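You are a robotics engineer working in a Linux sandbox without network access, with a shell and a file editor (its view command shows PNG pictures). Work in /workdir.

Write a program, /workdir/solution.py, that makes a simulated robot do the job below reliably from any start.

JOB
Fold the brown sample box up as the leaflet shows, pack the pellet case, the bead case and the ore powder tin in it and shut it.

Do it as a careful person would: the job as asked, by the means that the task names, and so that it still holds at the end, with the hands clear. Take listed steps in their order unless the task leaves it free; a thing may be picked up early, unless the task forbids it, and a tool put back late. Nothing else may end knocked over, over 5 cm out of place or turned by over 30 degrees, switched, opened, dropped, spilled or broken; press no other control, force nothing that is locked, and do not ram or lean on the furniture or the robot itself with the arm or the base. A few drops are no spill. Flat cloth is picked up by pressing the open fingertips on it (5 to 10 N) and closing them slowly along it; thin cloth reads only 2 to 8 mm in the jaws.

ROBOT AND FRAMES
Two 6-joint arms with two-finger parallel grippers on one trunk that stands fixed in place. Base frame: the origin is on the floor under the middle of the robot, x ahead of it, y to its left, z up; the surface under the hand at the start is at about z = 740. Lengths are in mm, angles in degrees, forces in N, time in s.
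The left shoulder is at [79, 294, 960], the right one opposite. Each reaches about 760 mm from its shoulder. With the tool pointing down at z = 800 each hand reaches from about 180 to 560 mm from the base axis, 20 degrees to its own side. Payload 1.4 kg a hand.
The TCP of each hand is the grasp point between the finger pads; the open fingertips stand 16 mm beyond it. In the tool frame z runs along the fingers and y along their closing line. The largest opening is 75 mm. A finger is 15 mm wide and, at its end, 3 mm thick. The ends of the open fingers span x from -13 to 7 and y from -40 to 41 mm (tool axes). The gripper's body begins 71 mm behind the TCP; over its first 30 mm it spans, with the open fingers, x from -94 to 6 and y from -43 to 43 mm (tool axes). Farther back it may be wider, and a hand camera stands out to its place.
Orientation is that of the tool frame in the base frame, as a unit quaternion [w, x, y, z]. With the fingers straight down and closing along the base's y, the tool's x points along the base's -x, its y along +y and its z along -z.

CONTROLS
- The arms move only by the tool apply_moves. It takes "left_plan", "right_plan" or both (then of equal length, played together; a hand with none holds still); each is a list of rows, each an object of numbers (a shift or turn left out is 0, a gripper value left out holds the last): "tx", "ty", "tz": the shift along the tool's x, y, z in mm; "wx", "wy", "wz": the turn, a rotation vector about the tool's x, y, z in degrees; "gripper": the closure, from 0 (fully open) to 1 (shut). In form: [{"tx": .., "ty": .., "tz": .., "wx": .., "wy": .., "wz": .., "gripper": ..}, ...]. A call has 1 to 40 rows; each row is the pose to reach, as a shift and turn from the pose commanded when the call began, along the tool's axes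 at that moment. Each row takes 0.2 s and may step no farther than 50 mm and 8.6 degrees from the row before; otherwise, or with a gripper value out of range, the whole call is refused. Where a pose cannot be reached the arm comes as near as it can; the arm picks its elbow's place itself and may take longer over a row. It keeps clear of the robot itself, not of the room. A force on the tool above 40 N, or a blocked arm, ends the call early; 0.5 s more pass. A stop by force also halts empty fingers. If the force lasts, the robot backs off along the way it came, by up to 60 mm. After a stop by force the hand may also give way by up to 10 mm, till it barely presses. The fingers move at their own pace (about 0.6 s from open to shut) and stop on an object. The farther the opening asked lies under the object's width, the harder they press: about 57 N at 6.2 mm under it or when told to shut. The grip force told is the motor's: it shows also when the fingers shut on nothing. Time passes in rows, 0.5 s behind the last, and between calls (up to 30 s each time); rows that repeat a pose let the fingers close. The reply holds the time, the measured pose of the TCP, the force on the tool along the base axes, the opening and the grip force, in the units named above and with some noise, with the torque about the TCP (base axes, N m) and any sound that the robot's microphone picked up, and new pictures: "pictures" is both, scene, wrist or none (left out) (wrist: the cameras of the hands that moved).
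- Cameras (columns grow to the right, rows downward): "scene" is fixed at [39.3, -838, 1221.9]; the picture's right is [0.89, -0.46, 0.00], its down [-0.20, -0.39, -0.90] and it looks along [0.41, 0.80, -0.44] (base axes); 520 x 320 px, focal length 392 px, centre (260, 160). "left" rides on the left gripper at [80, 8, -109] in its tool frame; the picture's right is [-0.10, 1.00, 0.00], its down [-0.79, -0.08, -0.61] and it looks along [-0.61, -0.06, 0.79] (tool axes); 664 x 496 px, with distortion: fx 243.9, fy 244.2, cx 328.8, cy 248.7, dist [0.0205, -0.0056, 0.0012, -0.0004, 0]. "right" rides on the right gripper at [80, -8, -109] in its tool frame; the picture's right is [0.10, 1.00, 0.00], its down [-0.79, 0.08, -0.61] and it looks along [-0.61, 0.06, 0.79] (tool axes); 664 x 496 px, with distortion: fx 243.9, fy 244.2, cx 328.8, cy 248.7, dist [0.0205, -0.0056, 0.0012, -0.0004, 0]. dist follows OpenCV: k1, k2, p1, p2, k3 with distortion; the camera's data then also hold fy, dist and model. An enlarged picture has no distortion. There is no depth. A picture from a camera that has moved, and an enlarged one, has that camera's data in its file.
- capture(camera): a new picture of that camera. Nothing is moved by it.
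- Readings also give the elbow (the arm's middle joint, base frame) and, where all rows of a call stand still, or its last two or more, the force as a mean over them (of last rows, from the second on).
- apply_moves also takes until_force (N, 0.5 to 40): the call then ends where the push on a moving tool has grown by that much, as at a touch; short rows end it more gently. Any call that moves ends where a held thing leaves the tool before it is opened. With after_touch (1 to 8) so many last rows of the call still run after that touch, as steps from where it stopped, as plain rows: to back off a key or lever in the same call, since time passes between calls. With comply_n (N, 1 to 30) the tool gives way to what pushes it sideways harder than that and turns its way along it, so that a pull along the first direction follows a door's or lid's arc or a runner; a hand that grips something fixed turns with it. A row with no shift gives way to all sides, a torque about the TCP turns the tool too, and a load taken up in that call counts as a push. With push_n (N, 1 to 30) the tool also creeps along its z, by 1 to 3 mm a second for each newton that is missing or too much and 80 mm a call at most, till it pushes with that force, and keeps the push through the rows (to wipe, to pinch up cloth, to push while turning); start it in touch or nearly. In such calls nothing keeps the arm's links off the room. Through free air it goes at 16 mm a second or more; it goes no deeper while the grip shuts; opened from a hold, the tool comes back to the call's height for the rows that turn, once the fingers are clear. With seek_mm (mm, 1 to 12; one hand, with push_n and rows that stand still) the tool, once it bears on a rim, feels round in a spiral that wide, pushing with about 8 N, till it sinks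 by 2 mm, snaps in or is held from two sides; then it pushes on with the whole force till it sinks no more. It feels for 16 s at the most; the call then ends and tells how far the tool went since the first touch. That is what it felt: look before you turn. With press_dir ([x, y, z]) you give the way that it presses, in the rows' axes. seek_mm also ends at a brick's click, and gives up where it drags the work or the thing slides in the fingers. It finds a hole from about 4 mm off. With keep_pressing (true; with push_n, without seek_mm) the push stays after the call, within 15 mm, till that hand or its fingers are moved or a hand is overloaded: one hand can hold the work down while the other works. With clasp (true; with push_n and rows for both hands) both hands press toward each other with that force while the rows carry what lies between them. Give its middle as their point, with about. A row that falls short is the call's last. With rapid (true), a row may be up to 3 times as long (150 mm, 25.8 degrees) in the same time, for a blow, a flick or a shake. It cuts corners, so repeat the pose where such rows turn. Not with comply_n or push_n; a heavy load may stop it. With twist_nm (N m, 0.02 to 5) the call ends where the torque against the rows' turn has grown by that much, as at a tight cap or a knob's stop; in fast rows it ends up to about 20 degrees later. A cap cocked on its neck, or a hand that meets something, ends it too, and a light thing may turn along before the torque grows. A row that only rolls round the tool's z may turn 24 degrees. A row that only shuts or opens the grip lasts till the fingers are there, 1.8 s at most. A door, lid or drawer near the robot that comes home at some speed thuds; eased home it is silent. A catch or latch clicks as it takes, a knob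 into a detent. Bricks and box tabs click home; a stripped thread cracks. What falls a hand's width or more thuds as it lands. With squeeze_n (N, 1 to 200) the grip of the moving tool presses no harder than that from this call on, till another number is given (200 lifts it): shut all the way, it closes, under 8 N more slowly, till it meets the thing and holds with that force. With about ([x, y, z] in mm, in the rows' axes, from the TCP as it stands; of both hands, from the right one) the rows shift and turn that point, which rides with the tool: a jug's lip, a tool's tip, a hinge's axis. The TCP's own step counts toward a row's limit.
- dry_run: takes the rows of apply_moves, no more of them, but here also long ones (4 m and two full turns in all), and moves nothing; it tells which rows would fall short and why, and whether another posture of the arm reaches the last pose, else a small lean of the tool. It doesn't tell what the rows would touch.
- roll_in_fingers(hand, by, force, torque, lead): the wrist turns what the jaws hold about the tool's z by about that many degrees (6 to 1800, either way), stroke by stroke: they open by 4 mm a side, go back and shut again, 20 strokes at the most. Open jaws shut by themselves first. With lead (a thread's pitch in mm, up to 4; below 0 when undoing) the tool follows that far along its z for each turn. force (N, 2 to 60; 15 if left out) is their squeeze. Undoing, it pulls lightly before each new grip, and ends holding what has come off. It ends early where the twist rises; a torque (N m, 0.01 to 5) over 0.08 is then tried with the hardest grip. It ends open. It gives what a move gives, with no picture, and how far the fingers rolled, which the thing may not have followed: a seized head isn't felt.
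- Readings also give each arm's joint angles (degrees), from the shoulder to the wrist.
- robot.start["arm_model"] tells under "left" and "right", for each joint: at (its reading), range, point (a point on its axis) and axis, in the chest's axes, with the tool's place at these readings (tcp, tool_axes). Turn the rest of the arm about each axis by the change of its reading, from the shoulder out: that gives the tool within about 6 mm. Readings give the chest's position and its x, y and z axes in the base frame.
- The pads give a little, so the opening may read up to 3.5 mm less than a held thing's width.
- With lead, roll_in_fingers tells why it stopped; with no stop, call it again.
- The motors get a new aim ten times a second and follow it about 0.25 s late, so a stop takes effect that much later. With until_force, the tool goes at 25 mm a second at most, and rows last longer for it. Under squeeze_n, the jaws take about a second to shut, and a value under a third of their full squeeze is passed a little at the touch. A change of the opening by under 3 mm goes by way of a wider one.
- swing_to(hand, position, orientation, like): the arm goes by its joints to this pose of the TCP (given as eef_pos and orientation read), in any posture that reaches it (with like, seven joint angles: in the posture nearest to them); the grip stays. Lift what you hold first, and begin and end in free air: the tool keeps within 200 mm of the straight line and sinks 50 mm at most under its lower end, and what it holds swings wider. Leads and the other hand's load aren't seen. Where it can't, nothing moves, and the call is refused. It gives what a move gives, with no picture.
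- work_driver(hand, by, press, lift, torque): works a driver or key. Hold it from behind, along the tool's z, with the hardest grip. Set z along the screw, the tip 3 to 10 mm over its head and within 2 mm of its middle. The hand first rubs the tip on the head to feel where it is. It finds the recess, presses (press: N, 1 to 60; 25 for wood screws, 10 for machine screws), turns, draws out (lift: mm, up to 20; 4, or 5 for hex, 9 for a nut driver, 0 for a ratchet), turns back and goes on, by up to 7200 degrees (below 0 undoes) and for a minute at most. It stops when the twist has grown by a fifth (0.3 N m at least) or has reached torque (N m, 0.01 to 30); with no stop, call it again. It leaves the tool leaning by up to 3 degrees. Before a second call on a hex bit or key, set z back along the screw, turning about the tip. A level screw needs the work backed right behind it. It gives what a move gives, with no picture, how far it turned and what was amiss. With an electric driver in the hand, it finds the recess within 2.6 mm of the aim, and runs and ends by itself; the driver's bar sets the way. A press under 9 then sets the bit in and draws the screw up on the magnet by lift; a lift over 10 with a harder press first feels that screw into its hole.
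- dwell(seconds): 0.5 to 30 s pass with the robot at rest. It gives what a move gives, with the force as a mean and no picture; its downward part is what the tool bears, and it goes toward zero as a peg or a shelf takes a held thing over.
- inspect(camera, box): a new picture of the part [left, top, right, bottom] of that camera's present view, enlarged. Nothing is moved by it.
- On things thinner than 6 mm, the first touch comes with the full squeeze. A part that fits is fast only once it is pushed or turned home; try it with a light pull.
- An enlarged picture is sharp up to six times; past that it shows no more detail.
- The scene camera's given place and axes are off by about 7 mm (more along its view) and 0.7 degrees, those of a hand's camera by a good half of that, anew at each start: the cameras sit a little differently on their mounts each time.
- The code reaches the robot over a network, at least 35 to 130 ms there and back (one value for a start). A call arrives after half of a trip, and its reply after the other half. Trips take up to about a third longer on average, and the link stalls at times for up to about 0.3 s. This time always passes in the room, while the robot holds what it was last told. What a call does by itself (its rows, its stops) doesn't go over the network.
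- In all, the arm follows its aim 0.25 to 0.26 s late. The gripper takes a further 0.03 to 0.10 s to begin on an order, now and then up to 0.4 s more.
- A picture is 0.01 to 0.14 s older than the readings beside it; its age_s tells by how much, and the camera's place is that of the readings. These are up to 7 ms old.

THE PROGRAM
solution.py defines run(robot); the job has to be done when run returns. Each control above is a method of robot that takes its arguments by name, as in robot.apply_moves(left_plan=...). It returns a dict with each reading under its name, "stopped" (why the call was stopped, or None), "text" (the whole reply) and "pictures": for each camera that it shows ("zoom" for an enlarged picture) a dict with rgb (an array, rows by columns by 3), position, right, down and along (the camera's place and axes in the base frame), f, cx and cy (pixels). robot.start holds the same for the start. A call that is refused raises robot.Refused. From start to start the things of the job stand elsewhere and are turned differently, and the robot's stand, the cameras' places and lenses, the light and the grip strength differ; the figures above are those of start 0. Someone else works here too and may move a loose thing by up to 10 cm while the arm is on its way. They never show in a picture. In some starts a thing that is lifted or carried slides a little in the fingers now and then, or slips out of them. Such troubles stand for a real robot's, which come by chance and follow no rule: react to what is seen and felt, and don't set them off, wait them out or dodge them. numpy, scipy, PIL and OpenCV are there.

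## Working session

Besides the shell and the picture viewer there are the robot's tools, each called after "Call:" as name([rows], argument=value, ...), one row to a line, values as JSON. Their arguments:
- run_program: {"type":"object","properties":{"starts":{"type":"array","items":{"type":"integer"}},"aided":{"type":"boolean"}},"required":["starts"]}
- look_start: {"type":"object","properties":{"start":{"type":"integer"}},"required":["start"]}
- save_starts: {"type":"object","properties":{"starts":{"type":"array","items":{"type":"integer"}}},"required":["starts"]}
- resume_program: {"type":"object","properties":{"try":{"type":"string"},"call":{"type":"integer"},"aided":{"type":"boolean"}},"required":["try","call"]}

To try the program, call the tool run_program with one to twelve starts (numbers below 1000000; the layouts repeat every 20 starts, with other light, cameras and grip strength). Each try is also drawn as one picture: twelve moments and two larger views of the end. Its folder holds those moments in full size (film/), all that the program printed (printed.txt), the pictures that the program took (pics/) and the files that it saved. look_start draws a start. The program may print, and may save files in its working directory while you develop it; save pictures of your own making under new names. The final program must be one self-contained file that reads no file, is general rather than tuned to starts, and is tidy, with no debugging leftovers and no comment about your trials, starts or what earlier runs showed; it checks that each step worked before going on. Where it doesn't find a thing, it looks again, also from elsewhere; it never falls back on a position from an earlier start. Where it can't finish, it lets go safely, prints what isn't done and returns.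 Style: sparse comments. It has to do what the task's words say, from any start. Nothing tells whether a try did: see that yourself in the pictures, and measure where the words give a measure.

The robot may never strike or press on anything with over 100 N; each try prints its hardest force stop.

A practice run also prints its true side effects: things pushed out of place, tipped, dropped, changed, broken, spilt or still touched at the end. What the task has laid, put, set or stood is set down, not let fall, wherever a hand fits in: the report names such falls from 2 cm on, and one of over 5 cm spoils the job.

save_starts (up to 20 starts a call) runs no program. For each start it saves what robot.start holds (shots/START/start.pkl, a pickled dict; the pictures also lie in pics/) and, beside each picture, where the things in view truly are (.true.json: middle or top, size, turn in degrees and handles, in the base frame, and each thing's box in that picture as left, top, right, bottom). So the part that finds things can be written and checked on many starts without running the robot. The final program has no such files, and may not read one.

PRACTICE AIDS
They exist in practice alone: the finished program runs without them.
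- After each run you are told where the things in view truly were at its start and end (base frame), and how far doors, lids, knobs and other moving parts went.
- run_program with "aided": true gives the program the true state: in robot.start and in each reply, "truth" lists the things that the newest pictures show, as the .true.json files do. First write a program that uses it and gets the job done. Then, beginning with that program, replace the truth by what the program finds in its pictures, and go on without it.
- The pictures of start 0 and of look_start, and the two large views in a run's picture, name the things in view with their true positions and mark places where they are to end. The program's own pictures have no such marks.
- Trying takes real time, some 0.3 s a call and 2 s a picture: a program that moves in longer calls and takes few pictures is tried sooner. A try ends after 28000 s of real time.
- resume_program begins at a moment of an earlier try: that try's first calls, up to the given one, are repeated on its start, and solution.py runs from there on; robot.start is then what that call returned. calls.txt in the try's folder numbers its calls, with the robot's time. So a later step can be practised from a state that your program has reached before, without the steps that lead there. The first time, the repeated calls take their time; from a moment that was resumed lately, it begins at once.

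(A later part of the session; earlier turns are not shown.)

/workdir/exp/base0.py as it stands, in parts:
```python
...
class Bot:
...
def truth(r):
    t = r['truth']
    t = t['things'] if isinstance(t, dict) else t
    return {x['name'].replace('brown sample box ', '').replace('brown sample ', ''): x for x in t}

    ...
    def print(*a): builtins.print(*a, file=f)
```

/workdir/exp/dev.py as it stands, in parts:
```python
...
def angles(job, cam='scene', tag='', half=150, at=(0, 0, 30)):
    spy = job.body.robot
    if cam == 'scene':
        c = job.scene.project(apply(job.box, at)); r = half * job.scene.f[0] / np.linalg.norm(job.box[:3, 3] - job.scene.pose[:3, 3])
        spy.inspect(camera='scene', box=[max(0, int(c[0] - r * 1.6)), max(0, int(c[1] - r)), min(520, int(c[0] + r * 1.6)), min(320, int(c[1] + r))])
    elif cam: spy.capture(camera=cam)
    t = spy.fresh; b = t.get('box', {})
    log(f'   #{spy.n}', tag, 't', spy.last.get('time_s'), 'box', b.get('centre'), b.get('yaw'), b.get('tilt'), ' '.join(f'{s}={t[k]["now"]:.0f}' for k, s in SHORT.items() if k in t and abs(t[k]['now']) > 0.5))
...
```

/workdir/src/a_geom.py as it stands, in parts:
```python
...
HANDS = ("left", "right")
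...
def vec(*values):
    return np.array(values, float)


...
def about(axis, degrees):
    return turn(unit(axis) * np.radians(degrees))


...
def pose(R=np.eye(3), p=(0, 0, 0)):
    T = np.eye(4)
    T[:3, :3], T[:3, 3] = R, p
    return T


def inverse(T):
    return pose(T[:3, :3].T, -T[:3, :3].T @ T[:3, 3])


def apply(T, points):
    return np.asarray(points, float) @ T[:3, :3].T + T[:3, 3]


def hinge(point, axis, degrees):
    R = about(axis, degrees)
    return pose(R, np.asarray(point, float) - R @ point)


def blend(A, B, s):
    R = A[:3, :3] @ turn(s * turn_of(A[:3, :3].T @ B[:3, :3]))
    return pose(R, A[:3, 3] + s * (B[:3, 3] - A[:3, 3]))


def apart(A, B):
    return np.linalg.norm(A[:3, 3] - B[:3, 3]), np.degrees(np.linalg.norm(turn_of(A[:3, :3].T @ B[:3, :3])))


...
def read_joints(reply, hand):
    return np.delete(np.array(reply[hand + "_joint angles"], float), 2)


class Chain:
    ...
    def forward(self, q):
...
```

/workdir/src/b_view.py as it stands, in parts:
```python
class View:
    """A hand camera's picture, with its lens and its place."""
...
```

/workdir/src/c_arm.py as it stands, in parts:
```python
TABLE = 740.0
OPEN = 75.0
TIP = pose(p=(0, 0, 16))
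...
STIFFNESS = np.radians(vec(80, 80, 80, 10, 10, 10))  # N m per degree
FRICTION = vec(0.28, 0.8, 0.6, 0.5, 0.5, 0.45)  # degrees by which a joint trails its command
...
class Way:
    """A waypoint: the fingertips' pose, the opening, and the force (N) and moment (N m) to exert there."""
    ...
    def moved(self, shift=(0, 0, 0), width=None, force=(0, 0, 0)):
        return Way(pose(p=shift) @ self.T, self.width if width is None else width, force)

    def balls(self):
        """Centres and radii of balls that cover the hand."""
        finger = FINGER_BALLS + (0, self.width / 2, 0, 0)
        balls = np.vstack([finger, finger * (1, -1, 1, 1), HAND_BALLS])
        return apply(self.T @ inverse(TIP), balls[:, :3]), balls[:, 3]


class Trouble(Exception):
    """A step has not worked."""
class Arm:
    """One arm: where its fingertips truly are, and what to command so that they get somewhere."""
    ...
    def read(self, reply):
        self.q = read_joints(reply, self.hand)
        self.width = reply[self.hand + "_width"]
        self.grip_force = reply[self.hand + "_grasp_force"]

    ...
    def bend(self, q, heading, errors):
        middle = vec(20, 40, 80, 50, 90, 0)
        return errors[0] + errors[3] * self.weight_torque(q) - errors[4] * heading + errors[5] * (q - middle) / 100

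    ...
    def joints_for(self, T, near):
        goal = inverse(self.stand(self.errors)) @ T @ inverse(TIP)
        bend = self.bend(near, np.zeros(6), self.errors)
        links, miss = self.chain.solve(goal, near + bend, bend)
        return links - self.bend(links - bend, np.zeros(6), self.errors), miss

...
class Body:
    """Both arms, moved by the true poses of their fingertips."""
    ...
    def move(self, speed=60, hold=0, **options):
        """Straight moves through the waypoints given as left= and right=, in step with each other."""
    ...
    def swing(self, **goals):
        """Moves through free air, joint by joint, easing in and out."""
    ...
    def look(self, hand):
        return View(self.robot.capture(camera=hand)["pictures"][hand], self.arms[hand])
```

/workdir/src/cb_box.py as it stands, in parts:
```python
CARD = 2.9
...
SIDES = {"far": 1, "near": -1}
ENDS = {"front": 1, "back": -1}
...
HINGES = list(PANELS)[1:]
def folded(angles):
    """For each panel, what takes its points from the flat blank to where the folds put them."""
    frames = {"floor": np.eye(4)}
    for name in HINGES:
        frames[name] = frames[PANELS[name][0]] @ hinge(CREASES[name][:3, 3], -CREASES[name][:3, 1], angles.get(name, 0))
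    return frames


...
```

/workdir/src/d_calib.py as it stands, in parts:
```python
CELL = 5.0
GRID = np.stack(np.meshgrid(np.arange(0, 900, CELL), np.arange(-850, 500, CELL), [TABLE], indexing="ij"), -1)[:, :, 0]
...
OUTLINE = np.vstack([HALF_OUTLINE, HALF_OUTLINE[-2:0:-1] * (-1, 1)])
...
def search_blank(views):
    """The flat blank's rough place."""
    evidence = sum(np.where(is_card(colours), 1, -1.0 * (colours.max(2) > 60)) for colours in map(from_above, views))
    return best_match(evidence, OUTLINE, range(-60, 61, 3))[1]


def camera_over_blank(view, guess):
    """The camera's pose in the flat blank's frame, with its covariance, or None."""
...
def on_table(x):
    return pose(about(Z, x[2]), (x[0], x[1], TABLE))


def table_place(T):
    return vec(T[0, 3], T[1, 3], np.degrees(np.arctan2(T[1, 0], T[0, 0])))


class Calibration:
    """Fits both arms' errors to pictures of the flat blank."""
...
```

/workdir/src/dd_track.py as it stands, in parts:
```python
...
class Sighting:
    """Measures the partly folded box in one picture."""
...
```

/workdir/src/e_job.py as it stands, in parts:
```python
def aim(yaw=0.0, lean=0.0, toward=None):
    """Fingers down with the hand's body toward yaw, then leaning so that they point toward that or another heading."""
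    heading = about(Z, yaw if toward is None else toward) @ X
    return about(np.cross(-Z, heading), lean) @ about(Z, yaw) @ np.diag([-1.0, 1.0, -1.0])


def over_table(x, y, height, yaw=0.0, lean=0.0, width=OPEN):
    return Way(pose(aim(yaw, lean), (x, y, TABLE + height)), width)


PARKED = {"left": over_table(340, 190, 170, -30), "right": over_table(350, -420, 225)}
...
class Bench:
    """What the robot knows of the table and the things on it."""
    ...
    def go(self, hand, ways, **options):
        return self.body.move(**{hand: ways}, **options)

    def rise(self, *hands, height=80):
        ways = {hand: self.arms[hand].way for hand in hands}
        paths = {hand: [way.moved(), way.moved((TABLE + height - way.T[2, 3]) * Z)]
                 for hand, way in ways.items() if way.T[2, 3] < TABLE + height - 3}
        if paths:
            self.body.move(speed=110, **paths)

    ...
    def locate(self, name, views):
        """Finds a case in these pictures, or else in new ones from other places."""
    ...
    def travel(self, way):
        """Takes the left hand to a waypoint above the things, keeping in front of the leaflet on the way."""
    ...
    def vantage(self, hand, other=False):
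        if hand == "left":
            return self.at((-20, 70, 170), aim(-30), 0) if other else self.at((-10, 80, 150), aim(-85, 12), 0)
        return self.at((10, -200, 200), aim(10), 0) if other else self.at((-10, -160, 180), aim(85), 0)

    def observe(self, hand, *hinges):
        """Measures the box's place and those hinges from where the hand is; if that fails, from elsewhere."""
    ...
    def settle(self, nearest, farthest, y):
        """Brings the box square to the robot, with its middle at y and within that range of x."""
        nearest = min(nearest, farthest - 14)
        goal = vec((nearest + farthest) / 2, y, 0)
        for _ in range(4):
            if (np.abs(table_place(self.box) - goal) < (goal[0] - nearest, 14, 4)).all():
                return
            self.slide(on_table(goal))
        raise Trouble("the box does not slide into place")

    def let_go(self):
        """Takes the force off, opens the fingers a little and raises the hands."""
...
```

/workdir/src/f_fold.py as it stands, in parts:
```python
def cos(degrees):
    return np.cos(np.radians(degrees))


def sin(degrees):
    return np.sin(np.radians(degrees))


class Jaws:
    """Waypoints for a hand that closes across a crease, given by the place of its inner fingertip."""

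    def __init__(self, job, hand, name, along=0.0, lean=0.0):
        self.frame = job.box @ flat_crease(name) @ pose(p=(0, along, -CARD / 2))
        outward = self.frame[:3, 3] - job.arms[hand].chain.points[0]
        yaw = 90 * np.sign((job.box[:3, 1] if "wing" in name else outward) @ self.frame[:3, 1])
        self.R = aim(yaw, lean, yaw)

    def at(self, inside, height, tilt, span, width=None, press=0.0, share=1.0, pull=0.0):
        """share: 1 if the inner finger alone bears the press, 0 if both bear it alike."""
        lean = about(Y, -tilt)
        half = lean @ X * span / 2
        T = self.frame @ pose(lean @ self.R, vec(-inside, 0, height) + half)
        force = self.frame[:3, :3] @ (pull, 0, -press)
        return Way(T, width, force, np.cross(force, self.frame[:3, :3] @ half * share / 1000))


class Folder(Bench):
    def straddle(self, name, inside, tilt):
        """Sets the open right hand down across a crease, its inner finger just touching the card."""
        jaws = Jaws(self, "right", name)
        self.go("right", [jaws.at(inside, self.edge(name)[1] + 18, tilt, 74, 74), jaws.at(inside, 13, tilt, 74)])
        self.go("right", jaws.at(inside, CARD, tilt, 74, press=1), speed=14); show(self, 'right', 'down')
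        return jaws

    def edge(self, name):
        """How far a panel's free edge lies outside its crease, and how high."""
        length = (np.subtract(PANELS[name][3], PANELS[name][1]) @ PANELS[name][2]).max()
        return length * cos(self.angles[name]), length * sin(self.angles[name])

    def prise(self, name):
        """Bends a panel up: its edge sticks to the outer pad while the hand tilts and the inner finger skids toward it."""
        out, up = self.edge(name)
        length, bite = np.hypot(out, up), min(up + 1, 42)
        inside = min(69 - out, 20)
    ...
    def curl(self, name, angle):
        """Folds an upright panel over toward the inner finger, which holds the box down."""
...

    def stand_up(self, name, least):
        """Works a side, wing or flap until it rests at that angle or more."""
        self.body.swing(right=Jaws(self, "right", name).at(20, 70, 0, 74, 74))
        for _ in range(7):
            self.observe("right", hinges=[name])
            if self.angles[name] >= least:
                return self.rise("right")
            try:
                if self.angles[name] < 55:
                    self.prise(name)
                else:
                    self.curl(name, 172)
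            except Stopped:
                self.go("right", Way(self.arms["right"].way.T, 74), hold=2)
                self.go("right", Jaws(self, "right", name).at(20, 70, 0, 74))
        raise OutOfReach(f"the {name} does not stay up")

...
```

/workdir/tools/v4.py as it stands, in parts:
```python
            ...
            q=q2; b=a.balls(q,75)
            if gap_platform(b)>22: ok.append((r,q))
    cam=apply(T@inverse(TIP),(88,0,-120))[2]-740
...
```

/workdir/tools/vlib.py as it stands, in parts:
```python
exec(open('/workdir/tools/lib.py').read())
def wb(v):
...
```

```bash
cd /workdir && python3 - <<'E'
import re
s=open('/workdir/src/f_fold.py').read()
s=re.sub(r"; (showf?|peek|angles)\(self.*","",s)
s=re.sub(r"\n +(showf?|peek)\(self.*","",s)
i=s.index('    def stand_up')
s=s[:i]+'''    def stand_up(self, name, least, place):
        """Works a side, wing or flap until it rests at that angle or more."""
        for _ in range(9):
            self.rise("right", height=68)
            jaws = Jaws(self, "right", name)
            above = jaws.at(70, 125, 0, 0, 0)
            self.body.swing(right=above.moved(above.T[:3, 0] * (75 if "side" in name else 20)))
            self.observe("right", name)
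            if self.angles[name] >= least:
                return
            if self.settle(*place):
                continue
            if self.angles[name] < 55:
                self.prise(name)
            else:
                self.curl(name, 172)
        raise Trouble(f"the {name} does not stay up")

    def raise_sides(self):
        self.stand_up("far side", 58, self.place("far side"))
        self.stand_up("near side", 58, self.place("near side"))

    def hold_side(self, hand, side, v, slant=6):
        """Clamps a side between the pads and presses it on the table, the hand leaning back from the box's middle."""
        u = SIDES[side]
        R = about(Y, slant * u) @ aim(-90 * np.sign(v), 45)
        loose, held = 85 + 17 * (slant > 0), 84.5 + 24 * sin(slant)
        self.body.swing(**{hand: self.at((u * loose, v, 75), R, 52)})
        self.go(hand, self.at((u * loose, v, 24), R), speed=80)
        self.go(hand, [self.at((u * (loose + held) / 2, v, 24), R, 0), self.at((u * held, v, 24), R)], hold=1, squeeze_n=200)
        self.check_grip(hand, f"{side} side")
        self.go(hand, self.at((u * held, v, 24), R, force=-12 * Z))

    def check_grip(self, hand, what, least=1.0, most=5.0):
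        if not least < self.arms[hand].width < most:
            self.go(hand, self.arms[hand].way, hold=2)
        if not least < self.arms[hand].width < most:
            raise Trouble(f"the {hand} hand does not hold the {what}")

    def release_side(self, hand, side):
        way = self.arms[hand].way
        self.go(hand, [way.moved(), way.moved(self.box[:3, :3] @ (SIDES[side] * 14, 0, 5), 52)], hold=1)
        self.rise(hand)

    def fold_ear(self, hand, side, end, angle):
        name, u, v = f"{side} {end} ear", SIDES[side], ENDS[end]
        R = aim(-90 * v, 42)

        def behind(turned, gap=5.0, up=0.0, push=0.0):
            T = folded({**self.angles, name: turned})[name]
            return self.at(apply(T, (u * 112, v * 130, CARD / 2 - gap)) + up * Z, R, 0, push * T[:3, 2])
        self.angles[side + " side"] = 84.0
        self.observe(hand, name)
        for _ in range(3):
            first = self.angles[name]
            self.go(hand, [behind(first, 18, 55), behind(first, 18)], speed=100)
            self.go(hand, [behind(turned, push=turned / 110) for turned in np.linspace(first, angle, 11)], speed=55)
            self.go(hand, [behind(angle - 35), behind(angle - 70, 12), behind(angle - 70, 12, 50)], speed=80)
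            self.observe(hand, name)
            if self.angles[name] >= EAR_REST[end]:
                return
        raise Trouble(f"the {name} does not stay in")

    def fold_ears(self):
        self.settle(*self.place("ears"))
        for end, holder, pusher, v, angle in (("back", "left", "right", 55, 168), ("front", "right", "left", -30, 145)):
            self.rise(*HANDS)
            self.body.swing(**{pusher: self.at((0, ENDS[end] * 150, 85), aim(-90 * ENDS[end], 42), 0)})
            for side in ("near", "far"):
                if self.angles[f"{side} {end} ear"] < EAR_REST[end] - 3:
                    self.hold_side(holder, side, v)
                    self.fold_ear(pusher, side, end, angle)
                    self.release_side(holder, side)
                    self.observe(pusher, side + " side")

    def raise_front(self):
        """The right hand tips the box so that the left can grip the inner wall, crease it and pull the front wall up by it."""
        jaws = Jaws(self, "left", "front", along=-12, lean=16)
        held = self.arms["right"].way

        def pushing(front, top, span, push):
            inner = front + top
            out, up = 53.3 * cos(front) + 40 * cos(inner) + 2 * sin(inner), 53.3 * sin(front) + 40 * sin(inner) - 2 * cos(inner)
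            return jaws.at(-out, up + CARD / 2, min(inner - 90, 0), -span, span, -push * cos(inner), pull=-push * sin(inner))
        self.rise("left", height=95)
        self.body.swing(left=jaws.at(-140, 70, -45, -50, 50))
        self.body.move(left=jaws.at(-140, 13, -45, -50), right=held.moved(30 * Z), speed=80)
        self.body.move(left=jaws.at(-95, 13, -45, -50), right=held.moved(52 * Z))
        self.body.move(left=jaws.at(-86, 33, -45, -50, press=-1, pull=-1), right=held.moved(25 * Z))
        upright = self.box @ hinge((84.4, 0, CARD / 2), Y, -6) @ inverse(self.box) @ held.T
        self.go("right", [held.moved(), Way(upright, force=held.force)])
        closing = [jaws.at(-93 * cos(front), 93 * sin(front), -45, -span, span, press=-1, pull=-1)
                   for front, span in ((26, 40), (31, 30), (36, 20), (41, 10), (44, 0))]
        self.go("left", closing, hold=2, squeeze_n=200)
        self.check_grip("left", "inner wall")
        self.go("left", [pushing(front, 8, 0, 1.7) for front in (50, 63, 76, 88)])
        self.go("left", [pushing(90, top, min(30, top), 3.5) for top in (12, 24, 36, 48, 60, 70)])
        self.go("left", [pushing(88, 55, 30, 1), pushing(65, 42, 30, 0), pushing(42, 25, 30, 0)])
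        self.rise("left", height=115)
        self.angles.update(front=40.0, top=25.0, inner=1.0)

    def roll_over(self):
        """One finger rolls the inner wall over the ears; the other holds the near side upright, then backs the front wall."""
        def at(front, rolled, u, lean, tilt, swivel, span, push, hold=0.0):
            top = min(rolled, 90)
            tip = apply(folded({"front": front, "top": top, "inner": rolled - top})["inner"], (u, 188, -1)) - 5 * cos(swivel) * Y
            R = about(Z, -swivel) @ about(Y, -tilt)
            force = push * vec(0, -sin(front + rolled), cos(front + rolled))
            way = self.at(tip - R @ X * span / 2, R @ aim(-90, lean), span, force + hold * X)
            way.moment = self.box[:3, :3] @ np.cross(R @ X * span / 2000, force)
            return way
        first = at(35, 22, -42, 45, 15, 0, 74, 0)
        raising = [(45, 28, -42, 45, 20, 0, 74, 0), (68, 38, -42, 36, 23, 0, 74, 1.5), (90, 52, -42, 26, 23, 0, 74, 2.5),
                   (90, 64, -42, 22, 24, 0, 74, 3)]
        rolling = [(90, 72, -28, 18, 26, 0, 64, 3.2, 3), (90, 88, -28, 12, 16, 0, 60, 3.5, 2.5), (90, 108, -28, 6, 4, 0, 60, 4.5, 2.5),
                   (90, 122, -30, 4, 0, 8, 74, 4.5), (90, 126, -30, 2, 0, 45, 74, 4.5), (90, 130, -30, 0, 0, 80, 60, 4.5),
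                   (90, 140, -30, 0, 0, 80, 36, 4), (90, 160, -30, 0, 0, 80, 23, 0)]
        self.body.swing(left=first.moved(50 * Z))
        self.go("left", first, speed=100)
        self.go("left", [at(*stage) for stage in raising], speed=80)
        for stage in rolling:
            self.go("left", at(*stage), speed=70)
        pinch = at(90, 172, -30, 0, 0, 80, 14, 0).moved(4 * Z, 0)
        self.go("left", pinch, hold=4, squeeze_n=200)
        self.go("left", pinch.moved(force=-16 * Z), hold=2, squeeze_n=8)
        self.go("left", [pinch, pinch.moved(width=20), pinch.moved(width=40)], hold=1)
        self.rise("left", height=100)
        self.angles.update(front=89.5, top=80.0, inner=99.5)
        self.angles.update({name: 89.0 for name in HINGES if "side" in name or "front ear" in name})

    def fold_front(self):
        self.settle(*self.place("ears"))
        self.hold_side("right", "far", -30)
        self.angles["far side"] = 84.0
        self.observe("left")
        self.raise_front()
        held, shift = self.arms["right"].way, (BOX_Y - self.box[1, 3]) * Y
        self.go("right", [held.moved(), held.moved(shift), held.moved(shift, force=held.force)])
        self.box = pose(p=shift) @ self.box
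        self.angles["far side"] = 89.0
        self.body.swing(left=self.vantage("left"))
        self.observe("left", "front", "top")
        self.roll_over()
        self.release_side("right", "far")
        self.body.swing(left=self.vantage("left"))
        self.observe("left", "front")
        if self.angles["front"] < 82:
            raise Trouble("the inner wall has not locked")

    def raise_lid_rim(self):
        self.body.swing(left=PARKED["left"])
        for name in ("flap", "far wing", "near wing"):
            self.stand_up(name, 80, self.place(name))

    def raise_back(self):
        """Lifts the lid by its flap until the back wall stands against the sides."""
        self.settle(*self.place("back"))
        self.hold_side("left", "near", 35, slant=-1)
        self.observe("right")
        jaws, flap = Jaws(self, "right", "flap", along=-10, lean=26), self.angles["flap"]

        def holding(back, width=None, out=0.0):
            bent = min(flap, 142 - back)
            frames = folded({"back": back * 0.87, "lid": back * 0.13, "flap": bent})
            _, v, z = apply(frames["flap"], (0, -336 - out, CARD / 2))
            return jaws.at(v + 310, z, back + bent - 90, 0, width, pull=-back / 100)
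        self.body.swing(right=holding(0, 36, 55))
        self.go("right", [holding(0), holding(0, 0)], hold=2, squeeze_n=200)
        self.check_grip("right", "flap")
        self.go("right", [holding(back) for back in range(9, 100, 10)], speed=90)
        self.go("right", [holding(back) for back in (80, 70, 55)] + [holding(55, 50)] * 2 + [holding(50, 50, 50)], speed=90)
        self.body.swing(right=PARKED["right"])
        self.release_side("left", "near")
        self.body.swing(left=self.vantage("left"))
        self.observe("left", "back")
        if self.angles["back"] < 17:
            raise Trouble("the back wall has not come up")

    def shut_lid(self):
        """The right hand pushes the lid over; the left holds the front wall, then backs it, then tucks the flap in."""
        jaws = Jaws(self, "left", "front", along=-30)

        def behind(turned, gap=4.0, push=0.0):
            T = folded({"back": min(turned, 90), "lid": max(turned - 90, 0)})["lid"]
            R = aim(-20, np.interp(turned, (40, 90, 180), (62, 52, 42)), 70)
            return self.at(apply(T, (20, np.interp(turned, (20, 60, 180), (-298, -285, -280)), -gap)), R, 0, push * T[:3, 2])

        def tucking(lid, flap):
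            _, v, z = apply(folded({"back": 90, "lid": lid, "flap": flap})["flap"], (0, -337, -1))
            return jaws.at(89.3 - v, z, -50, 0, 0, pull=-1.6)
        self.body.swing(left=jaws.at(23, 90, 0, 40, 40))
        self.go("left", [jaws.at(23, 39, 0, 40), jaws.at(3, 39, 0, 0, 0)], hold=2, squeeze_n=200)
        self.check_grip("left", "front wall", 5, 13)
        self.go("left", jaws.at(3, 39, 0, 0, press=6))
        first = self.angles["back"]
        start = behind(first, 25).moved(-45 * self.box[:3, 1])
        self.body.swing(right=start.moved(100 * Z))
        self.go("right", [start, behind(first, 25)])
        self.go("right", [behind(turned, 6, 0.8) for turned in np.linspace(first, 108, 9)], speed=90)
        self.go("left", [jaws.at(3, 39, 0, 0), jaws.at(-2, 42, -5, -18, 18), jaws.at(-2, 44, -20, -28, 28),
                         jaws.at(-2, 46, -45, -28, pull=-0.7)])
        self.go("right", [behind(turned, push=1.2) for turned in (120, 132, 145)])
        self.go("left", [jaws.at(-12, 50, -45, -28), jaws.at(-12, 82, -50, 0, 0)])
        self.go("right", behind(160, push=1.2))
        self.go("left", tucking(71, 110))
        self.body.move(left=tucking(78, 108), right=behind(170, push=1.5), speed=30)
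        self.go("left", jaws.at(-30, 80, -50, 0))
        self.go("right", [behind(180, 2, 2), behind(180, 2, 5)])
        self.go("right", [behind(180, 2), behind(172, 2), behind(150, 2)], speed=40)
        self.angles.update(back=90.0, lid=91.0)
        self.body.swing(left=self.vantage("left"), right=PARKED["right"])
        self.observe("left", "lid")
        if self.angles["lid"] < 86:
            raise Trouble("the lid is not shut")
'''
s=s.replace('''class Jaws:''','''BLANK_Y, BOX_Y = -135.0, -96.0  # where both hands reach the box, before and after its front is up
EAR_REST = {"back": 76, "front": 64}


class Jaws:''').replace("aim(yaw, lean, yaw)","aim(yaw, lean)")
s=s.replace('''class Folder(Bench):
''','''class Folder(Bench):
    def place(self, step):
        """The range of x, and the y, where the box has to lie for a step."""
        nearest, farthest, room, y = {
            "far side": (345, 412, 158, BLANK_Y), "near side": (362, 425, 130, BLANK_Y), "ears": (355, 412, 152, BLANK_Y),
            "flap": (350, 425, 130, BOX_Y), "far wing": (345, 425, 148, BOX_Y), "near wing": (378, 430, 105, BOX_Y),
            "back": (375, 415, 105, BOX_Y)}[step]
        return max(nearest, min(385, np.percentile(GRID[self.table][:, 0], 1) + 75)), min(farthest, self.leaflet[0] - room), y

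''')
open('/workdir/src/f_fold.py','w').write(s)
s=open('/workdir/src/e_job.py').read()
s=s.replace('''within that range of x."""''','''within that range of x; tells if it was moved."""''').replace('''        for _ in range(4):
            if (np.abs(table_place(self.box) - goal) < (goal[0] - nearest, 14, 4)).all():
                return
''','''        for slides in range(5):
            if (np.abs(table_place(self.box) - goal) < (goal[0] - nearest, 14, 4)).all():
                return slides > 0
''')
open('/workdir/src/e_job.py','w').write(s)
E
cat > src/g_pack.py <<'E'


SLOTS = {"bead case": (0, -36, 0), "ore powder tin": (36, 31, 0), "pellet case": (-36, 31, 0)}
PLATFORM = vec(-200, -470, 760), vec(190, 470, 880)  # the robot's own, with the margin that it keeps


def outside_block(points, low, high):
    return np.linalg.norm(np.maximum(np.maximum(low - points, points - high), 0), axis=1)


class Packer(Folder):
    def clearance(self, way, but):
        """The least gap between a hand at a waypoint and anything but the table and one case."""
        centres, radii = way.balls()
        behind = centres - self.leaflet
        gaps = [outside_block(centres, *PLATFORM),
                np.maximum(behind @ vec(-cos(LEAFLET_LEAN), 0, sin(LEAFLET_LEAN)), np.abs(behind[:, 1]) - LEAFLET_WIDTH / 2),
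                outside_block(centres, vec(0, GRID[self.table][:, 1].max() + 30, 0), vec(2000, 2000, TABLE + 50))]
        for name, place in self.cases.items():
            if name != but:
                aside = np.linalg.norm(centres[:, :2] - place[:2], axis=1) - (32 if CASES[name][2] else 26)
                gaps.append(np.maximum(aside, centres[:, 2] - TABLE - CASE_HEIGHT - CARD))
        for bounds, T in zip(BOUNDS[1:], list(folded(self.angles).values())[1:]):
            local = apply(inverse(self.box @ T), centres)
            beyond = np.maximum((local[:, :2] @ bounds[:, :2].T + bounds[:, 2]).max(1), 0)
            gaps.append(np.hypot(beyond, local[:, 2] - CARD / 2) + 8 * (T[2, 2] > 0.99))
        return (np.min(gaps, axis=0) - radii).min()

    def over_case(self, place, height, yaw, lean, width):
        x, y = place[:2] + max(0, lean - 18) / 6 * vec(cos(yaw), sin(yaw))
        return over_table(x, y, height + CARD * self.in_box(place, 85), yaw, lean, width)

    def in_box(self, place, within):
        return np.abs(apply(inverse(self.box), (place[0], place[1], TABLE)) + 4 * Y).max() < within

    def hand_yaw(self, name, place, lean, width, lying=False):
        """The best yaw for the left hand at a case's place, or None."""
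        arm = self.arms["left"]
        away = place[:2] - arm.chain.points[0][:2]
        outward = np.degrees(np.arctan2(away[1], away[0]))

        def merit(yaw):
            skew = abs((yaw - place[2] + 45) % 90 - 45) if lying and CASES[name][2] else 0
            gap = self.clearance(self.over_case(place, 6, yaw, lean, width), name)
            return min(gap, 14) - skew / 2 - abs(yaw - outward) / 25 if gap > 0 and skew < 8 + (lean - 18) else -np.inf
        for value, yaw in sorted(((merit(yaw), yaw) for yaw in outward + np.arange(-104, 105, 4)), reverse=True):
            ways = (self.over_case(place, height, yaw, lean, width) for height in (6, 90))
            if value > -np.inf and all(arm.joints_for(way.T, np.r_[-outward, 50, 70, 60, 90, yaw - outward])[1] < 3 for way in ways):
                return yaw
        return None

    def plan_carry(self, name, spots):
        """The first of the spots to which the case can be taken: the spot, the hand's lean and its yaws here and there."""
        for lean in (18, 30, 38, 44):
            here = self.hand_yaw(name, self.cases[name], lean, OPEN, lying=True)
            for spot in spots if here is not None else ():
                there = self.hand_yaw(name, spot, lean, 64)
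                if there is not None:
                    return spot, lean, here, there
        return None

    def carry(self, name, spots):
        """Takes a case to one of the spots and sets it down."""
        for _ in range(4):
            plan, expected = self.plan_carry(name, spots), self.cases[name]
            if plan is None:
                raise Trouble(f"the hand does not get at the {name}")
            spot, lean, here, there = plan
            self.travel(self.over_case(expected, 90, here, lean, OPEN))
            self.locate(name, [self.body.look("left")])
            still_there = apart(self.arms["left"].way.T, self.over_case(expected, 90, here, lean, OPEN).T)[0] < 6
            if still_there and np.linalg.norm((self.cases[name] - expected)[:2]) < 10:
                break
        else:
            raise Trouble(f"the {name} keeps moving")
        place = self.cases[name]
        self.go("left", [self.over_case(place, height, here, lean, OPEN) for height in (35, 6)])
        self.go("left", self.arms["left"].way.moved(width=0), hold=3, squeeze_n=30)
        self.check_grip("left", name, 42, 71)
        ends = [self.over_case(end, 0, yaw, lean, 0) for end, yaw in ((place, here), (spot, there))]
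        corners = [way.T[:2, 3] for way in (ends[0], *map(self.short_of_leaflet, ends), ends[1])]
        covered = np.r_[0, np.cumsum(np.linalg.norm(np.diff(corners, axis=0), axis=1) + 1e-3)]
        route = []
        for share in np.linspace(0, 1, int(max(covered[-1] / 36, abs(there - here) / 10)) + 2):
            x, y = (np.interp(share * covered[-1], covered, values) for values in np.transpose(corners))
            route.append(over_table(x, y, 76 if self.in_box((x, y), 185) else 34, here + share * (there - here), lean, 0))
        self.go("left", route, speed=95)
        self.check_grip("left", name, 42, 71)
        down = self.over_case(spot, 5, there, lean, 0)
        self.go("left", [down.moved(12 * Z), down.moved(5 * Z), down.moved(force=-2 * Z)], hold=1)
        opened = down.moved(2 * Z, min(OPEN, self.arms["left"].width + 14))
        self.go("left", [opened, opened, opened.moved(90 * Z)])
        self.locate(name, [self.body.look("left")])

    def free_spots(self, name, farthest):
        """Places on the bare table within that reach of the left arm, the nearest to the case first."""
        spots = GRID[::3, ::3][ndimage.distance_transform_edt(self.table)[::3, ::3] * CELL > 38]
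        away = np.linalg.norm((spots - self.arms["left"].chain.points[0])[:, :2], axis=1)
        free = (away > 230) & (away < farthest)
        for place in self.cases.values():
            free &= np.linalg.norm(spots[:, :2] - place[:2], axis=1) > 76
        cost = np.linalg.norm(spots[:, :2] - self.cases[name][:2], axis=1) + 3 * np.maximum(away - 520, 0)
        return [spots[k] for k in cost.argsort() if free[k]]

    def clear_room(self):
        """Moves aside the cases that lie where the blank is to be folded, and draws the blank there."""
        nearest, farthest, y = self.place("far side")
        goal = on_table(((nearest + farthest) / 2, y, 0))

        def in_the_way(place, margin=0):
            def gap(box):
                return -cv2.pointPolygonTest(np.float32(OUTLINE), apply(inverse(box), (place[0], place[1], TABLE))[:2], True)
            u, v = place[:2] - goal[:2, 3]
            swept = min(gap(blend(self.box, goal, share)) for share in (0.25, 0.5, 0.75))
            return swept < 30 + margin or gap(goal) < 52 + margin or (abs(u - 20) < 75 + margin and v < 292 + margin)
        for name in 2 * list(CASES):
            if in_the_way(self.cases[name]):
                self.carry(name, [spot for spot in self.free_spots(name, 640) if spot[1] > y and not in_the_way(spot, 8)][:30])
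        self.travel(PARKED["left"])
        self.settle(nearest, farthest, y)

    def pack(self):
        for name in 3 * list(SLOTS):
            if not self.in_box(self.cases[name], 47):
                if self.plan_carry(name, [apply(self.box, SLOTS[name])]) is None:
                    self.carry(name, [spot for spot in self.free_spots(name, 500) if not self.in_box(spot, 160)][:30])
                self.carry(name, [apply(self.box, SLOTS[name])])
                self.travel(self.vantage("left"))
                self.observe("left")
        view = self.body.look("left")
        for name in CASES:
            self.locate(name, [view])
            if not self.in_box(self.cases[name], 47):
                raise Trouble(f"the {name} does not lie in the box")


def run(robot):
    job = Packer(robot)
    steps = {"finding the things": job.look_round, "making room": job.clear_room, "measuring the blank": job.look_closely,
             "raising the sides": job.raise_sides, "folding the ears in": job.fold_ears, "locking the front wall": job.fold_front,
             "raising the wings and flap": job.raise_lid_rim, "raising the back wall": job.raise_back,
             "packing the cases": job.pack, "shutting the lid": job.shut_lid}
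    for done, (title, step) in enumerate(steps.items()):
        for _ in range(4):
            try:
                step()
                break
            except (Trouble, robot.Refused) as trouble:
                print(f"While {title}: {trouble}.")
                job.let_go()
        else:
            print("Not done:", ", ".join(list(steps)[done:]))
            return
    print("The box is folded, packed and shut.")
E
```

```text
(no output)
```

```bash
cd /workdir && mkdir -p exp/old && mv exp/e*.py exp/p1.py exp/base0.py exp/old/ && cp exp/dev.py exp/old/dev_old.py && cat > exp/dev.py <<'E'


import pickle, json, time, builtins, os, traceback, glob
np.set_printoptions(precision=1, suppress=True, linewidth=220)
def log(*a, file='out.txt'):
    for name in {file, 'all.txt'}:
        with open(name, 'a') as f: builtins.print(*a, file=f)
def print(*a): builtins.print(*a); log('PRINT', *a)
NAMES = {n: n.replace('far', 'left').replace('near', 'right').replace('wing', 'lid wing') for n in HINGES}
NAMES.update(front='front wall', top='wall top', inner='inner wall', back='back wall', flap='lid flap')
def short(n): return n if ' ' not in n else ''.join(w[0] for w in n.split()).upper()
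def truth(r):
    t = r.get('truth') or []
    t = t['things'] if isinstance(t, dict) else t
    return {x['name'].replace('brown sample box ', '').replace('brown sample ', ''): x for x in t}
class Spy:
    def __init__(self, robot, n=0):
        self._r, self.n, self.start, self.Refused, self.truth, self.last, self.fresh = robot, n, robot.start, robot.Refused, truth(robot.start), robot.start, {}
    def __getattr__(self, name):
        if name.startswith('_'): raise AttributeError(name)
        def call(**kw):
            r = getattr(self._r, name)(**kw)
            self.n += 1
            if 'time_s' in r:
                self.last = r
                other = [l for l in r['text'].split('\n') if not l.startswith(('left_', 'right_', 'chest', 'time_s', 'stops so far', 'stopped in')) and 'joints allow' not in l]
                if other or r['stopped']: log(f'   #{self.n} {caller()} >>', (r['stopped'] or '')[:120], str(other)[:200])
            if r.get('pictures'):
                self.fresh = truth(r); self.truth.update(self.fresh)
            return r
        return call
def plain(o, memo):
    if isinstance(o, dict): return {k: plain(v, memo) for k, v in o.items() if k not in ('rgb', 'soft', 'robot', 'heard')}
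    if isinstance(o, (list, tuple)): return type(o)(plain(v, memo) for v in o)
    if type(o).__name__ in globals() and hasattr(o, '__dict__'):
        if id(o) not in memo:
            memo[id(o)] = d = {'__c': type(o).__name__}
            d['d'] = plain(o.__dict__, memo)
        return memo[id(o)]
    return o
def rich(o, memo):
    if isinstance(o, dict) and '__c' in o:
        if id(o) not in memo:
            memo[id(o)] = x = object.__new__(globals()[o['__c']]); x.__dict__.update(rich(o['d'], memo))
        return memo[id(o)]
    if isinstance(o, dict): return {k: rich(v, memo) for k, v in o.items()}
    if isinstance(o, (list, tuple)): return type(o)(rich(v, memo) for v in o)
    return o
def loads(path): return rich(pickle.load(open(path, 'rb')), {})
def mark(job): pickle.dump(plain(job, {}), open(f'state_{job.body.robot.n}.pkl', 'wb'))
def arm_balls(self, q, width):
    T, points, axes = self.chain.forward(q)
    c, r = Way(T @ TIP, width).balls()
    roll = apply(T, (-44, 0, -166))
    forearm = points[3] + np.linspace(0, 1, 8)[:, None] * (points[2] - points[3])
    return np.vstack([c, roll + 1.4 * (points[4] - roll), forearm]), np.r_[r, 42, np.full(8, 40)]
def arm_push(self):
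    T, points, axes = self.chain.forward(self.q)
    levers = np.cross(axes, (T @ TIP)[:3, 3] - points) / 1000
    return np.linalg.lstsq(levers / (STIFFNESS * FRICTION)[:, None], (self.sent - self.q) / FRICTION, rcond=None)[0]
SKIP = {'call', 'caller', 'play', 'dev_play', 'move', 'go', 'swing', 'log', 'dev_observe', 'dev_measure', 'observe', 'dev_look', 'look', 'peek', '<lambda>', 'wrapped'}
def caller():
    f = [f for f in traceback.extract_stack() if f.name not in SKIP][-1]
    return f'{f.name}:{f.lineno}'
def state(spy, only=None):
    t = spy.fresh; b = t.get('box', {})
    return (f'box {b["centre"][0]:.0f},{b["centre"][1]:.0f},{(b["yaw"] + 360) % 360 - 180:.0f} t{b["tilt"]} ' if b else '') + ' '.join(f'{short(n)}={t[k]["now"]:.0f}' for n, k in NAMES.items() if k in t and abs(t[k]['now']) > 0.9 and (only is None or n in only))
def peek(job, cam):
    spy = job.body.robot; spy.capture(camera=cam); log(f'   #{spy.n} {caller()} PEEK', state(spy)); mark(job)
PEEK, JOB, FROM, UNTIL = {}, [], None, None
def install():
    play, measure, look, locate, init, take, leaflet = Body.play, Sighting.measure, Body.look, Bench.locate, Bench.__init__, Calibration.solve, find_leaflet
    def dev_play(self, rows, **o):
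        try: return play(self, rows, **o)
        finally:
            job = JOB[0]; c = caller()
            for h in rows if job.box is not None else ():
                a = self.arms[h]; Bi = inverse(job.box); T = Bi @ a.tip(); W = Bi @ a.way.T
                log(f'#{self.robot.n} t{self.robot.last["time_s"]:.0f}', c, h[0], T[:3, 3], 'e', T[:3, 3] - W[:3, 3], f'r{apart(T, W)[1]:.0f} F', (Bi[:3, :3] @ arm_push(a)).round(), f'w {a.width} g {a.grip_force:.0f}', file='all.txt')
            if c.split(':')[0] in PEEK: peek(job, PEEK[c.split(':')[0]])
    def dev_look(self, hand):
        v = look(self, hand); spy = self.robot; job = JOB[0]
        v.rec = dict(view=plain(v, {}), rgb=cv2.imencode('.png', np.uint8(np.clip(v.rgb + 0.5, 0, 255)))[1], hand=hand, box=job.box, angles=dict(job.angles), hinges=None, truth=dict(spy.truth), fresh=list(spy.fresh), where=caller())
        pickle.dump(v.rec, open(f'obs_{spy.n}.pkl', 'wb')); LAST[:] = [v.rec]; del v.rec
        return v
    LAST = []
    def dev_measure(self, box, angles, hinges):
        r = B, A, share, doubt = measure(self, box, angles, hinges); spy = JOB[0].body.robot; b = spy.fresh.get('box')
        LAST[0]['hinges'] = hinges; pickle.dump(LAST[0], open(f'obs_{spy.n}.pkl', 'wb'))
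        err = table_place(B) - vec(*b['centre'][:2], (b['yaw'] + 360) % 360 - 180) if b else ''
        T = {n: spy.fresh[k]['now'] for n, k in NAMES.items() if k in spy.fresh}
        log(f'#{spy.n} t{spy.last["time_s"]:.0f} {caller()} {self.view.hand[0]}', table_place(B), 'e', err, f'tilt{b["tilt"]}' if b and b['tilt'] else '', f's{share:.2f} d{doubt:.1f}',
            *[f'{short(n)}={A[n]:.0f}' + (f'({T[n]:.0f})' if n in T else '') for n in HINGES if n in hinges or abs(T.get(n, A[n]) - A[n]) > 6])
        return r
    def dev_locate(self, name, views):
        locate(self, name, views); t = self.body.robot.truth.get(name)
        log(f'#{self.body.robot.n} t{self.body.robot.last["time_s"]:.0f}', name, self.cases[name], 'e', self.cases[name][:2] - t['centre'][:2] if t else '', 'uv', apply(inverse(self.box), (*self.cases[name][:2], TABLE))[:2]); mark(self)
    def dev_solve(self, *a):
        t0 = time.process_time(); r = take(self, *a); log('calib', r[1][-1], 'miss', r[2], f'{time.process_time() - t0:.0f}s'); return r
    def dev_init(self, robot):
        if FROM:
            self.__dict__.update(loads(glob.glob(f'/workdir/runs/{FROM[0]}*/state_{FROM[1]}.pkl')[0]).__dict__); self.body.robot = Spy(robot, FROM[1]); self.body.heard = ''
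        else: init(self, Spy(robot))
        JOB[:] = [self]
    observe = Bench.observe
    def dev_observe(self, *a, **k):
        r = observe(self, *a, **k); mark(self); return r
    Body.play, Sighting.measure, Body.look, Bench.locate, Bench.__init__, Calibration.solve, Bench.observe = dev_play, dev_measure, dev_look, dev_locate, dev_init, dev_solve, dev_observe
    order = STEPS
    def wrap(name):
        f = getattr(Packer, name)
        def wrapped(self):
            if FROM and order.index(name) < order.index(FROM[2]) or UNTIL and order.index(name) > order.index(UNTIL): return
            mark(self); log(f'== {name} #{self.body.robot.n} t{self.body.robot.last["time_s"]:.0f} {time.strftime("%T")}', self.leaflet if name == 'clear_room' else '')
            try: return f(self)
            except Trouble:
                FAILS.append(name)
                if len(FAILS) > MAXFAIL:
                    log(traceback.format_exc()[-160:]); peek(self, 'scene'); raise Enough
                raise
        setattr(Packer, name, wrapped)
    for name in order: wrap(name)
class Enough(Exception): pass
STEPS = 'look_round clear_room look_closely raise_sides fold_ears fold_front raise_lid_rim raise_back pack shut_lid'.split()
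FAILS, MAXFAIL = [], 3
real_run = run
def run(robot):
    install()
    try: real_run(robot)
    except Enough: return
    except Exception: log(traceback.format_exc()[-1500:]); return
    peek(JOB[0], 'scene'); log('END', time.strftime('%T'))
E
cat > tools/lib.py <<'E'
import glob
for f in sorted(glob.glob('/workdir/src/*.py'))+['/workdir/exp/dev.py']: exec(compile(open(f).read(),f,'exec'))
print=builtins.print
def start(s): return pickle.load(open(f'/workdir/shots/{s}/start.pkl','rb'))
def things(s):
    th={}
    for c in ['scene','right','left']:
        for t in json.load(open(f'/workdir/shots/{s}/pics/000_{c}.true.json'))['things']: th[t['name'].replace('brown sample ','')]=t
    return th
log=print
def gap_arms(a,b):
    return (np.linalg.norm(a[0][:,None]-b[0][None],axis=2)-a[1][:,None]-b[1][None]).min()
def gap_platform(a):
    return (outside_block(a[0],vec(-200,-440,790),vec(160,440,850))-a[1]).min()
def gap_leaflet(a,L):
    b=a[0]-L
    return (np.maximum(b@vec(-cos(25),0,sin(25)),np.abs(b[:,1])-210)-a[1]).min()
E
cat > tools/v6.py <<'E'
exec(open('/workdir/tools/vlib.py').read())
out={}
for s in range(20):
    th=things(s); st=start(s); b=th['box']; P=vec(*b['centre'][:2],(b['yaw']+360)%360-180); TB=on_table(P)
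    V=[View(st['pictures'][h],Arm(st,h)) for h in HANDS]; B=search_blank(V); good=[]
    for v in V:
        r=camera_over_blank(v,inverse(B)@v.pose) or camera_over_blank(v,inverse(search_blank([v]))@v.pose)
        if r: v.pose=TB@r[0]; good.append(v)
    T=bare_table(good); L=find_leaflet(good,T); g=GRID[T]
    front,left=np.percentile(g[:,0],0.3),g[:,1].max()
    print(s,len(good),L,front,left)
    out[s]=dict(box=P,leaflet=L if L is not None else vec(front+350,left-440,740),front=front,left=left,cases={n:vec(*th[n]['centre'][:2],th[n]['yaw']) for n in CASES})
pickle.dump(out,open('/workdir/tools/layouts.pkl','wb'))
E
python3 tools/v6.py
cat > tools/pre.py <<'E'
# kinematic rehearsal of the whole job: python3 tools/pre.py layouts [first step] [last step] [x y yaw]
import sys
exec(open('/workdir/tools/lib.py').read())
LAY=pickle.load(open('/workdir/tools/layouts.pkl','rb')); worst={}
def where(): return '>'.join(f'{f.name}:{f.lineno}' for f in traceback.extract_stack() if ('/e_job' in f.filename or '/f_' in f.filename or '/g_' in f.filename) and f.name not in('go','run'))
def note(kind,v):
    k=(where(),kind); worst[k]=min(worst.get(k,1e9),round(float(v)))
class Fake:
    Refused=ValueError
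    def __init__(s,st): s.start=st; s.t=0; s.n=0
    def apply_moves(s,**kw):
        A=J.arms; plans={h:kw[h+'_plan'] for h in HANDS if h+'_plan' in kw}; n=len(list(plans.values())[0]); s.t+=0.2*n+0.65; s.n+=1
        for k in range(n):
            for h,p in plans.items(): Q[h]=ROWS[h].pop(0); W[h]=75*(1-p[k]['gripper'])
            B=[arm_balls(A[h],Q[h],W[h]) for h in HANDS]
            g=gap_arms(*B),min(map(gap_platform,B)),min(gap_leaflet(b,L['leaflet']) for b in B),min((outside_block(b[0],vec(0,L['left']+40,0),vec(2e3,2e3,785))-b[1]).min() for b in B)
            for kind,v,lim in zip(('arms','platform','leaflet','tray'),g,(15,22,8,5)):
                if v<lim: note(kind,v)
            if SWING:
                for h in plans:
                    c,r=Way(A[h].chain.forward(Q[h])[0]@TIP,W[h]).balls(); d=[c[:,2]-TABLE-18]
                    for bd,T in zip(BOUNDS,folded(J.angles).values()):
                        l=apply(inverse(J.box@T),c); d.append(np.hypot(np.maximum((l[:,:2]@bd[:,:2].T+bd[:,2]).max(1),0),l[:,2]))
                    v=(np.min(d,0)-r).min()
                    if v<8: note('swing-box',v)
        r=dict(stopped=None,text='')
        for h in HANDS: r.update({h+'_joint angles':np.insert(A[h].wanted,2,0),h+'_width':W[h] or 50,h+'_grasp_force':20})
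        return r
_cmd=Arm.command; ROWS={h:[] for h in HANDS}; SWING=[]
def cmd(a,q,way):
    ROWS[a.hand].append(q+a.bend(q,np.zeros(6),a.errors)); c=_cmd(a,q,way)
    v=gap_platform(arm_balls(a,c,way.width))
    if v<20: note('cmd-platform',v)
    return c
Arm.command=cmd
_sw=Body.swing
def sw(s,**k):
    SWING.append(1)
    try: return _sw(s,**k)
    finally: SWING.pop()
Body.swing=sw
_jf=Arm.joints_for
def jf(a,T,near):
    q,m=_jf(a,T,near)
    if m>2 and sys._getframe(1).f_code.co_name=='move': note('miss',-m)
    return q,m
Arm.joints_for=jf
Body.look=lambda s,h: PICS.append(1)
def observe(j,hand,*hinges,**k):
    PICS.append(1); f=sys._getframe(1).f_code.co_name
    for n in hinges:
        k=seen[n]=seen.get(n,-1)+1
        if f=='stand_up': j.angles[n]=(0,10,20,33,70,88)[min(k,5)]
        elif n.endswith(' ear'): j.angles[n]=0 if k==0 else 87 if 'back' in n else 76
        elif 'side' in n: j.angles[n]=71
        elif n=='back' and f=='raise_back': j.angles[n]=25
Bench.observe=observe
Folder.check_grip=lambda *a,**k:None
Calibration.take=lambda s,v:J.box
def locate(j,name,views):
    w=j.arms['left'].way
    if name not in j.cases: j.cases[name]=L['cases'][name]
    elif w.width==64: j.cases[name]=vec(*w.T[:2,3],np.degrees(np.arctan2(w.T[1,1],w.T[0,1]))); print('   ',name,'->',j.cases[name],'lean',round(np.degrees(np.arccos(-w.T[2,2]))))
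Bench.locate=locate
bare_table=lambda v:(GRID[...,0]>=L['front'])&(GRID[...,0]<L['front']+495)&(GRID[...,1]<=L['left'])&(GRID[...,1]>L['left']-880)&~((GRID[...,0]>L['leaflet'][0])&(np.abs(GRID[...,1]-L['leaflet'][1])<210))&np.all([np.linalg.norm(GRID[...,:2]-c[:2],axis=2)>27 for c in L['cases'].values()],0)
find_leaflet=lambda *a:L['leaflet']
a=sys.argv[1:]; steps=STEPS[STEPS.index(a[1]) if len(a)>1 else 0:STEPS.index(a[2])+1 if len(a)>2 else None]
for s in eval(f'[{a[0]}]'):
    L=LAY[s]; R=Fake(start(s)); J=Packer(R); J.box=on_table(L['box']); Q={h:J.arms[h].q for h in HANDS}; W={h:75 for h in HANDS}; seen={}; PICS=[]; worst.clear()
    for h in HANDS: ROWS[h].clear()
    print('layout',s,L['leaflet'],L['front'],L['left']); times=[]
    for name in STEPS[:STEPS.index(steps[-1])+1]:
        if name==steps[0]:
            worst.clear()
            if len(a)>3: J.box=on_table(vec(*map(float,a[3:6]))); J.settle=lambda *a:False
        try: getattr(J,name)(); times.append(round(R.t))
        except Trouble as e: print('  TROUBLE',name,e,[f'{f.name}:{f.lineno}' for f in traceback.extract_tb(e.__traceback__)][1:-1])
    print('   t',times,'calls',R.n,'pics',len(PICS))
    for k,v in worst.items(): print('   ',*k,v)
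E
time python3 tools/pre.py 0
```

```text
0 2 [ 557.5 -135.   740. ] 220.0 300.0
1 2 [ 642.5 -630.   740. ] 170.0 295.0
2 2 [ 562.5 -180.   740. ] 220.0 250.0
3 2 None 315.0 295.0
4 2 [ 657.5 -140.   740. ] 315.0 300.0
5 2 [ 657.5 -185.   740. ] 315.0 245.0
6 2 [ 507.5 -135.   740. ] 175.0 300.0
7 2 [ 557.5 -280.   740. ] 220.0 150.0
8 2 [ 657.5 -185.   740. ] 310.0 250.0
9 2 [ 692.5 -730.   740. ] 220.0 200.0
10 2 [ 557.5 -135.   740. ] 220.0 295.0
11 2 [ 647.5 -315.   740. ] 315.0 200.0
12 2 [ 612.5 -260.   740. ] 270.0 200.0
13 2 [ 507.5 -230.   740. ] 170.0 200.0
14 2 None 265.0 200.0
15 2 [ 607.5 -135.   740. ] 265.0 295.0
16 2 [ 507.5 -230.   740. ] 195.0 200.0
17 1 [ 642.5 -645.   740. ] 170.0 295.0
18 2 [ 557.5 -185.   740. ] 220.0 250.0
19 2 [ 612.5 -280.   740. ] 265.0 155.0
layout 0 [ 557.5 -135.   740. ] 220.0 300.0
    bead case -> [ 404.  -132.    38.5] lean 18
    ore powder tin -> [440.  -65.   38.2] lean 18
    pellet case -> [368.  -65.   52.2] lean 18
   t [20, 37, 64, 212, 303, 376, 655, 694, 763, 807] calls 294 pics 76
    raise_sides:117>stand_up:104 arms -22
    raise_sides:117>stand_up:111>prise:60>straddle:45 arms -25
    raise_sides:117>stand_up:111>prise:60>straddle:46 arms -12
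    raise_sides:117>stand_up:111>prise:70 arms -13
    raise_sides:117>stand_up:111>prise:76 arms -54
    raise_sides:117>stand_up:111>prise:78 arms -52
    raise_sides:117>stand_up:111>prise:82 arms -49
    raise_sides:117>stand_up:111>prise:85 arms -52
    raise_sides:117>stand_up:111>prise:86 arms -52
    raise_sides:117>stand_up:111>prise:87 arms -17
    raise_sides:118>stand_up:104 arms -17
    raise_sides:118>stand_up:111>prise:60>straddle:45 arms -16
    raise_sides:118>stand_up:111>prise:60>straddle:46 arms 5
    raise_sides:118>stand_up:111>prise:70 arms -1
    raise_sides:118>stand_up:111>prise:76 arms -48
    raise_sides:118>stand_up:111>prise:78 arms -55
    raise_sides:118>stand_up:111>prise:82 arms -39
    raise_sides:118>stand_up:111>prise:85 miss -2
    raise_sides:118>stand_up:111>prise:85 arms -42
    raise_sides:118>stand_up:111>prise:86 arms -58
    raise_sides:118>stand_up:111>prise:87 arms 3
    fold_ears:164>rise:42 arms -4
    fold_ears:165 arms -2
    raise_lid_rim:250>stand_up:111>prise:85 miss -2
    raise_back:267 miss -5
    raise_back:268 miss -3
    pack:127>carry:69>travel:97 miss -2
    shut_lid:295 miss -5
real	0m8.098s
user	0m8.213s
sys	0m0.032s
```

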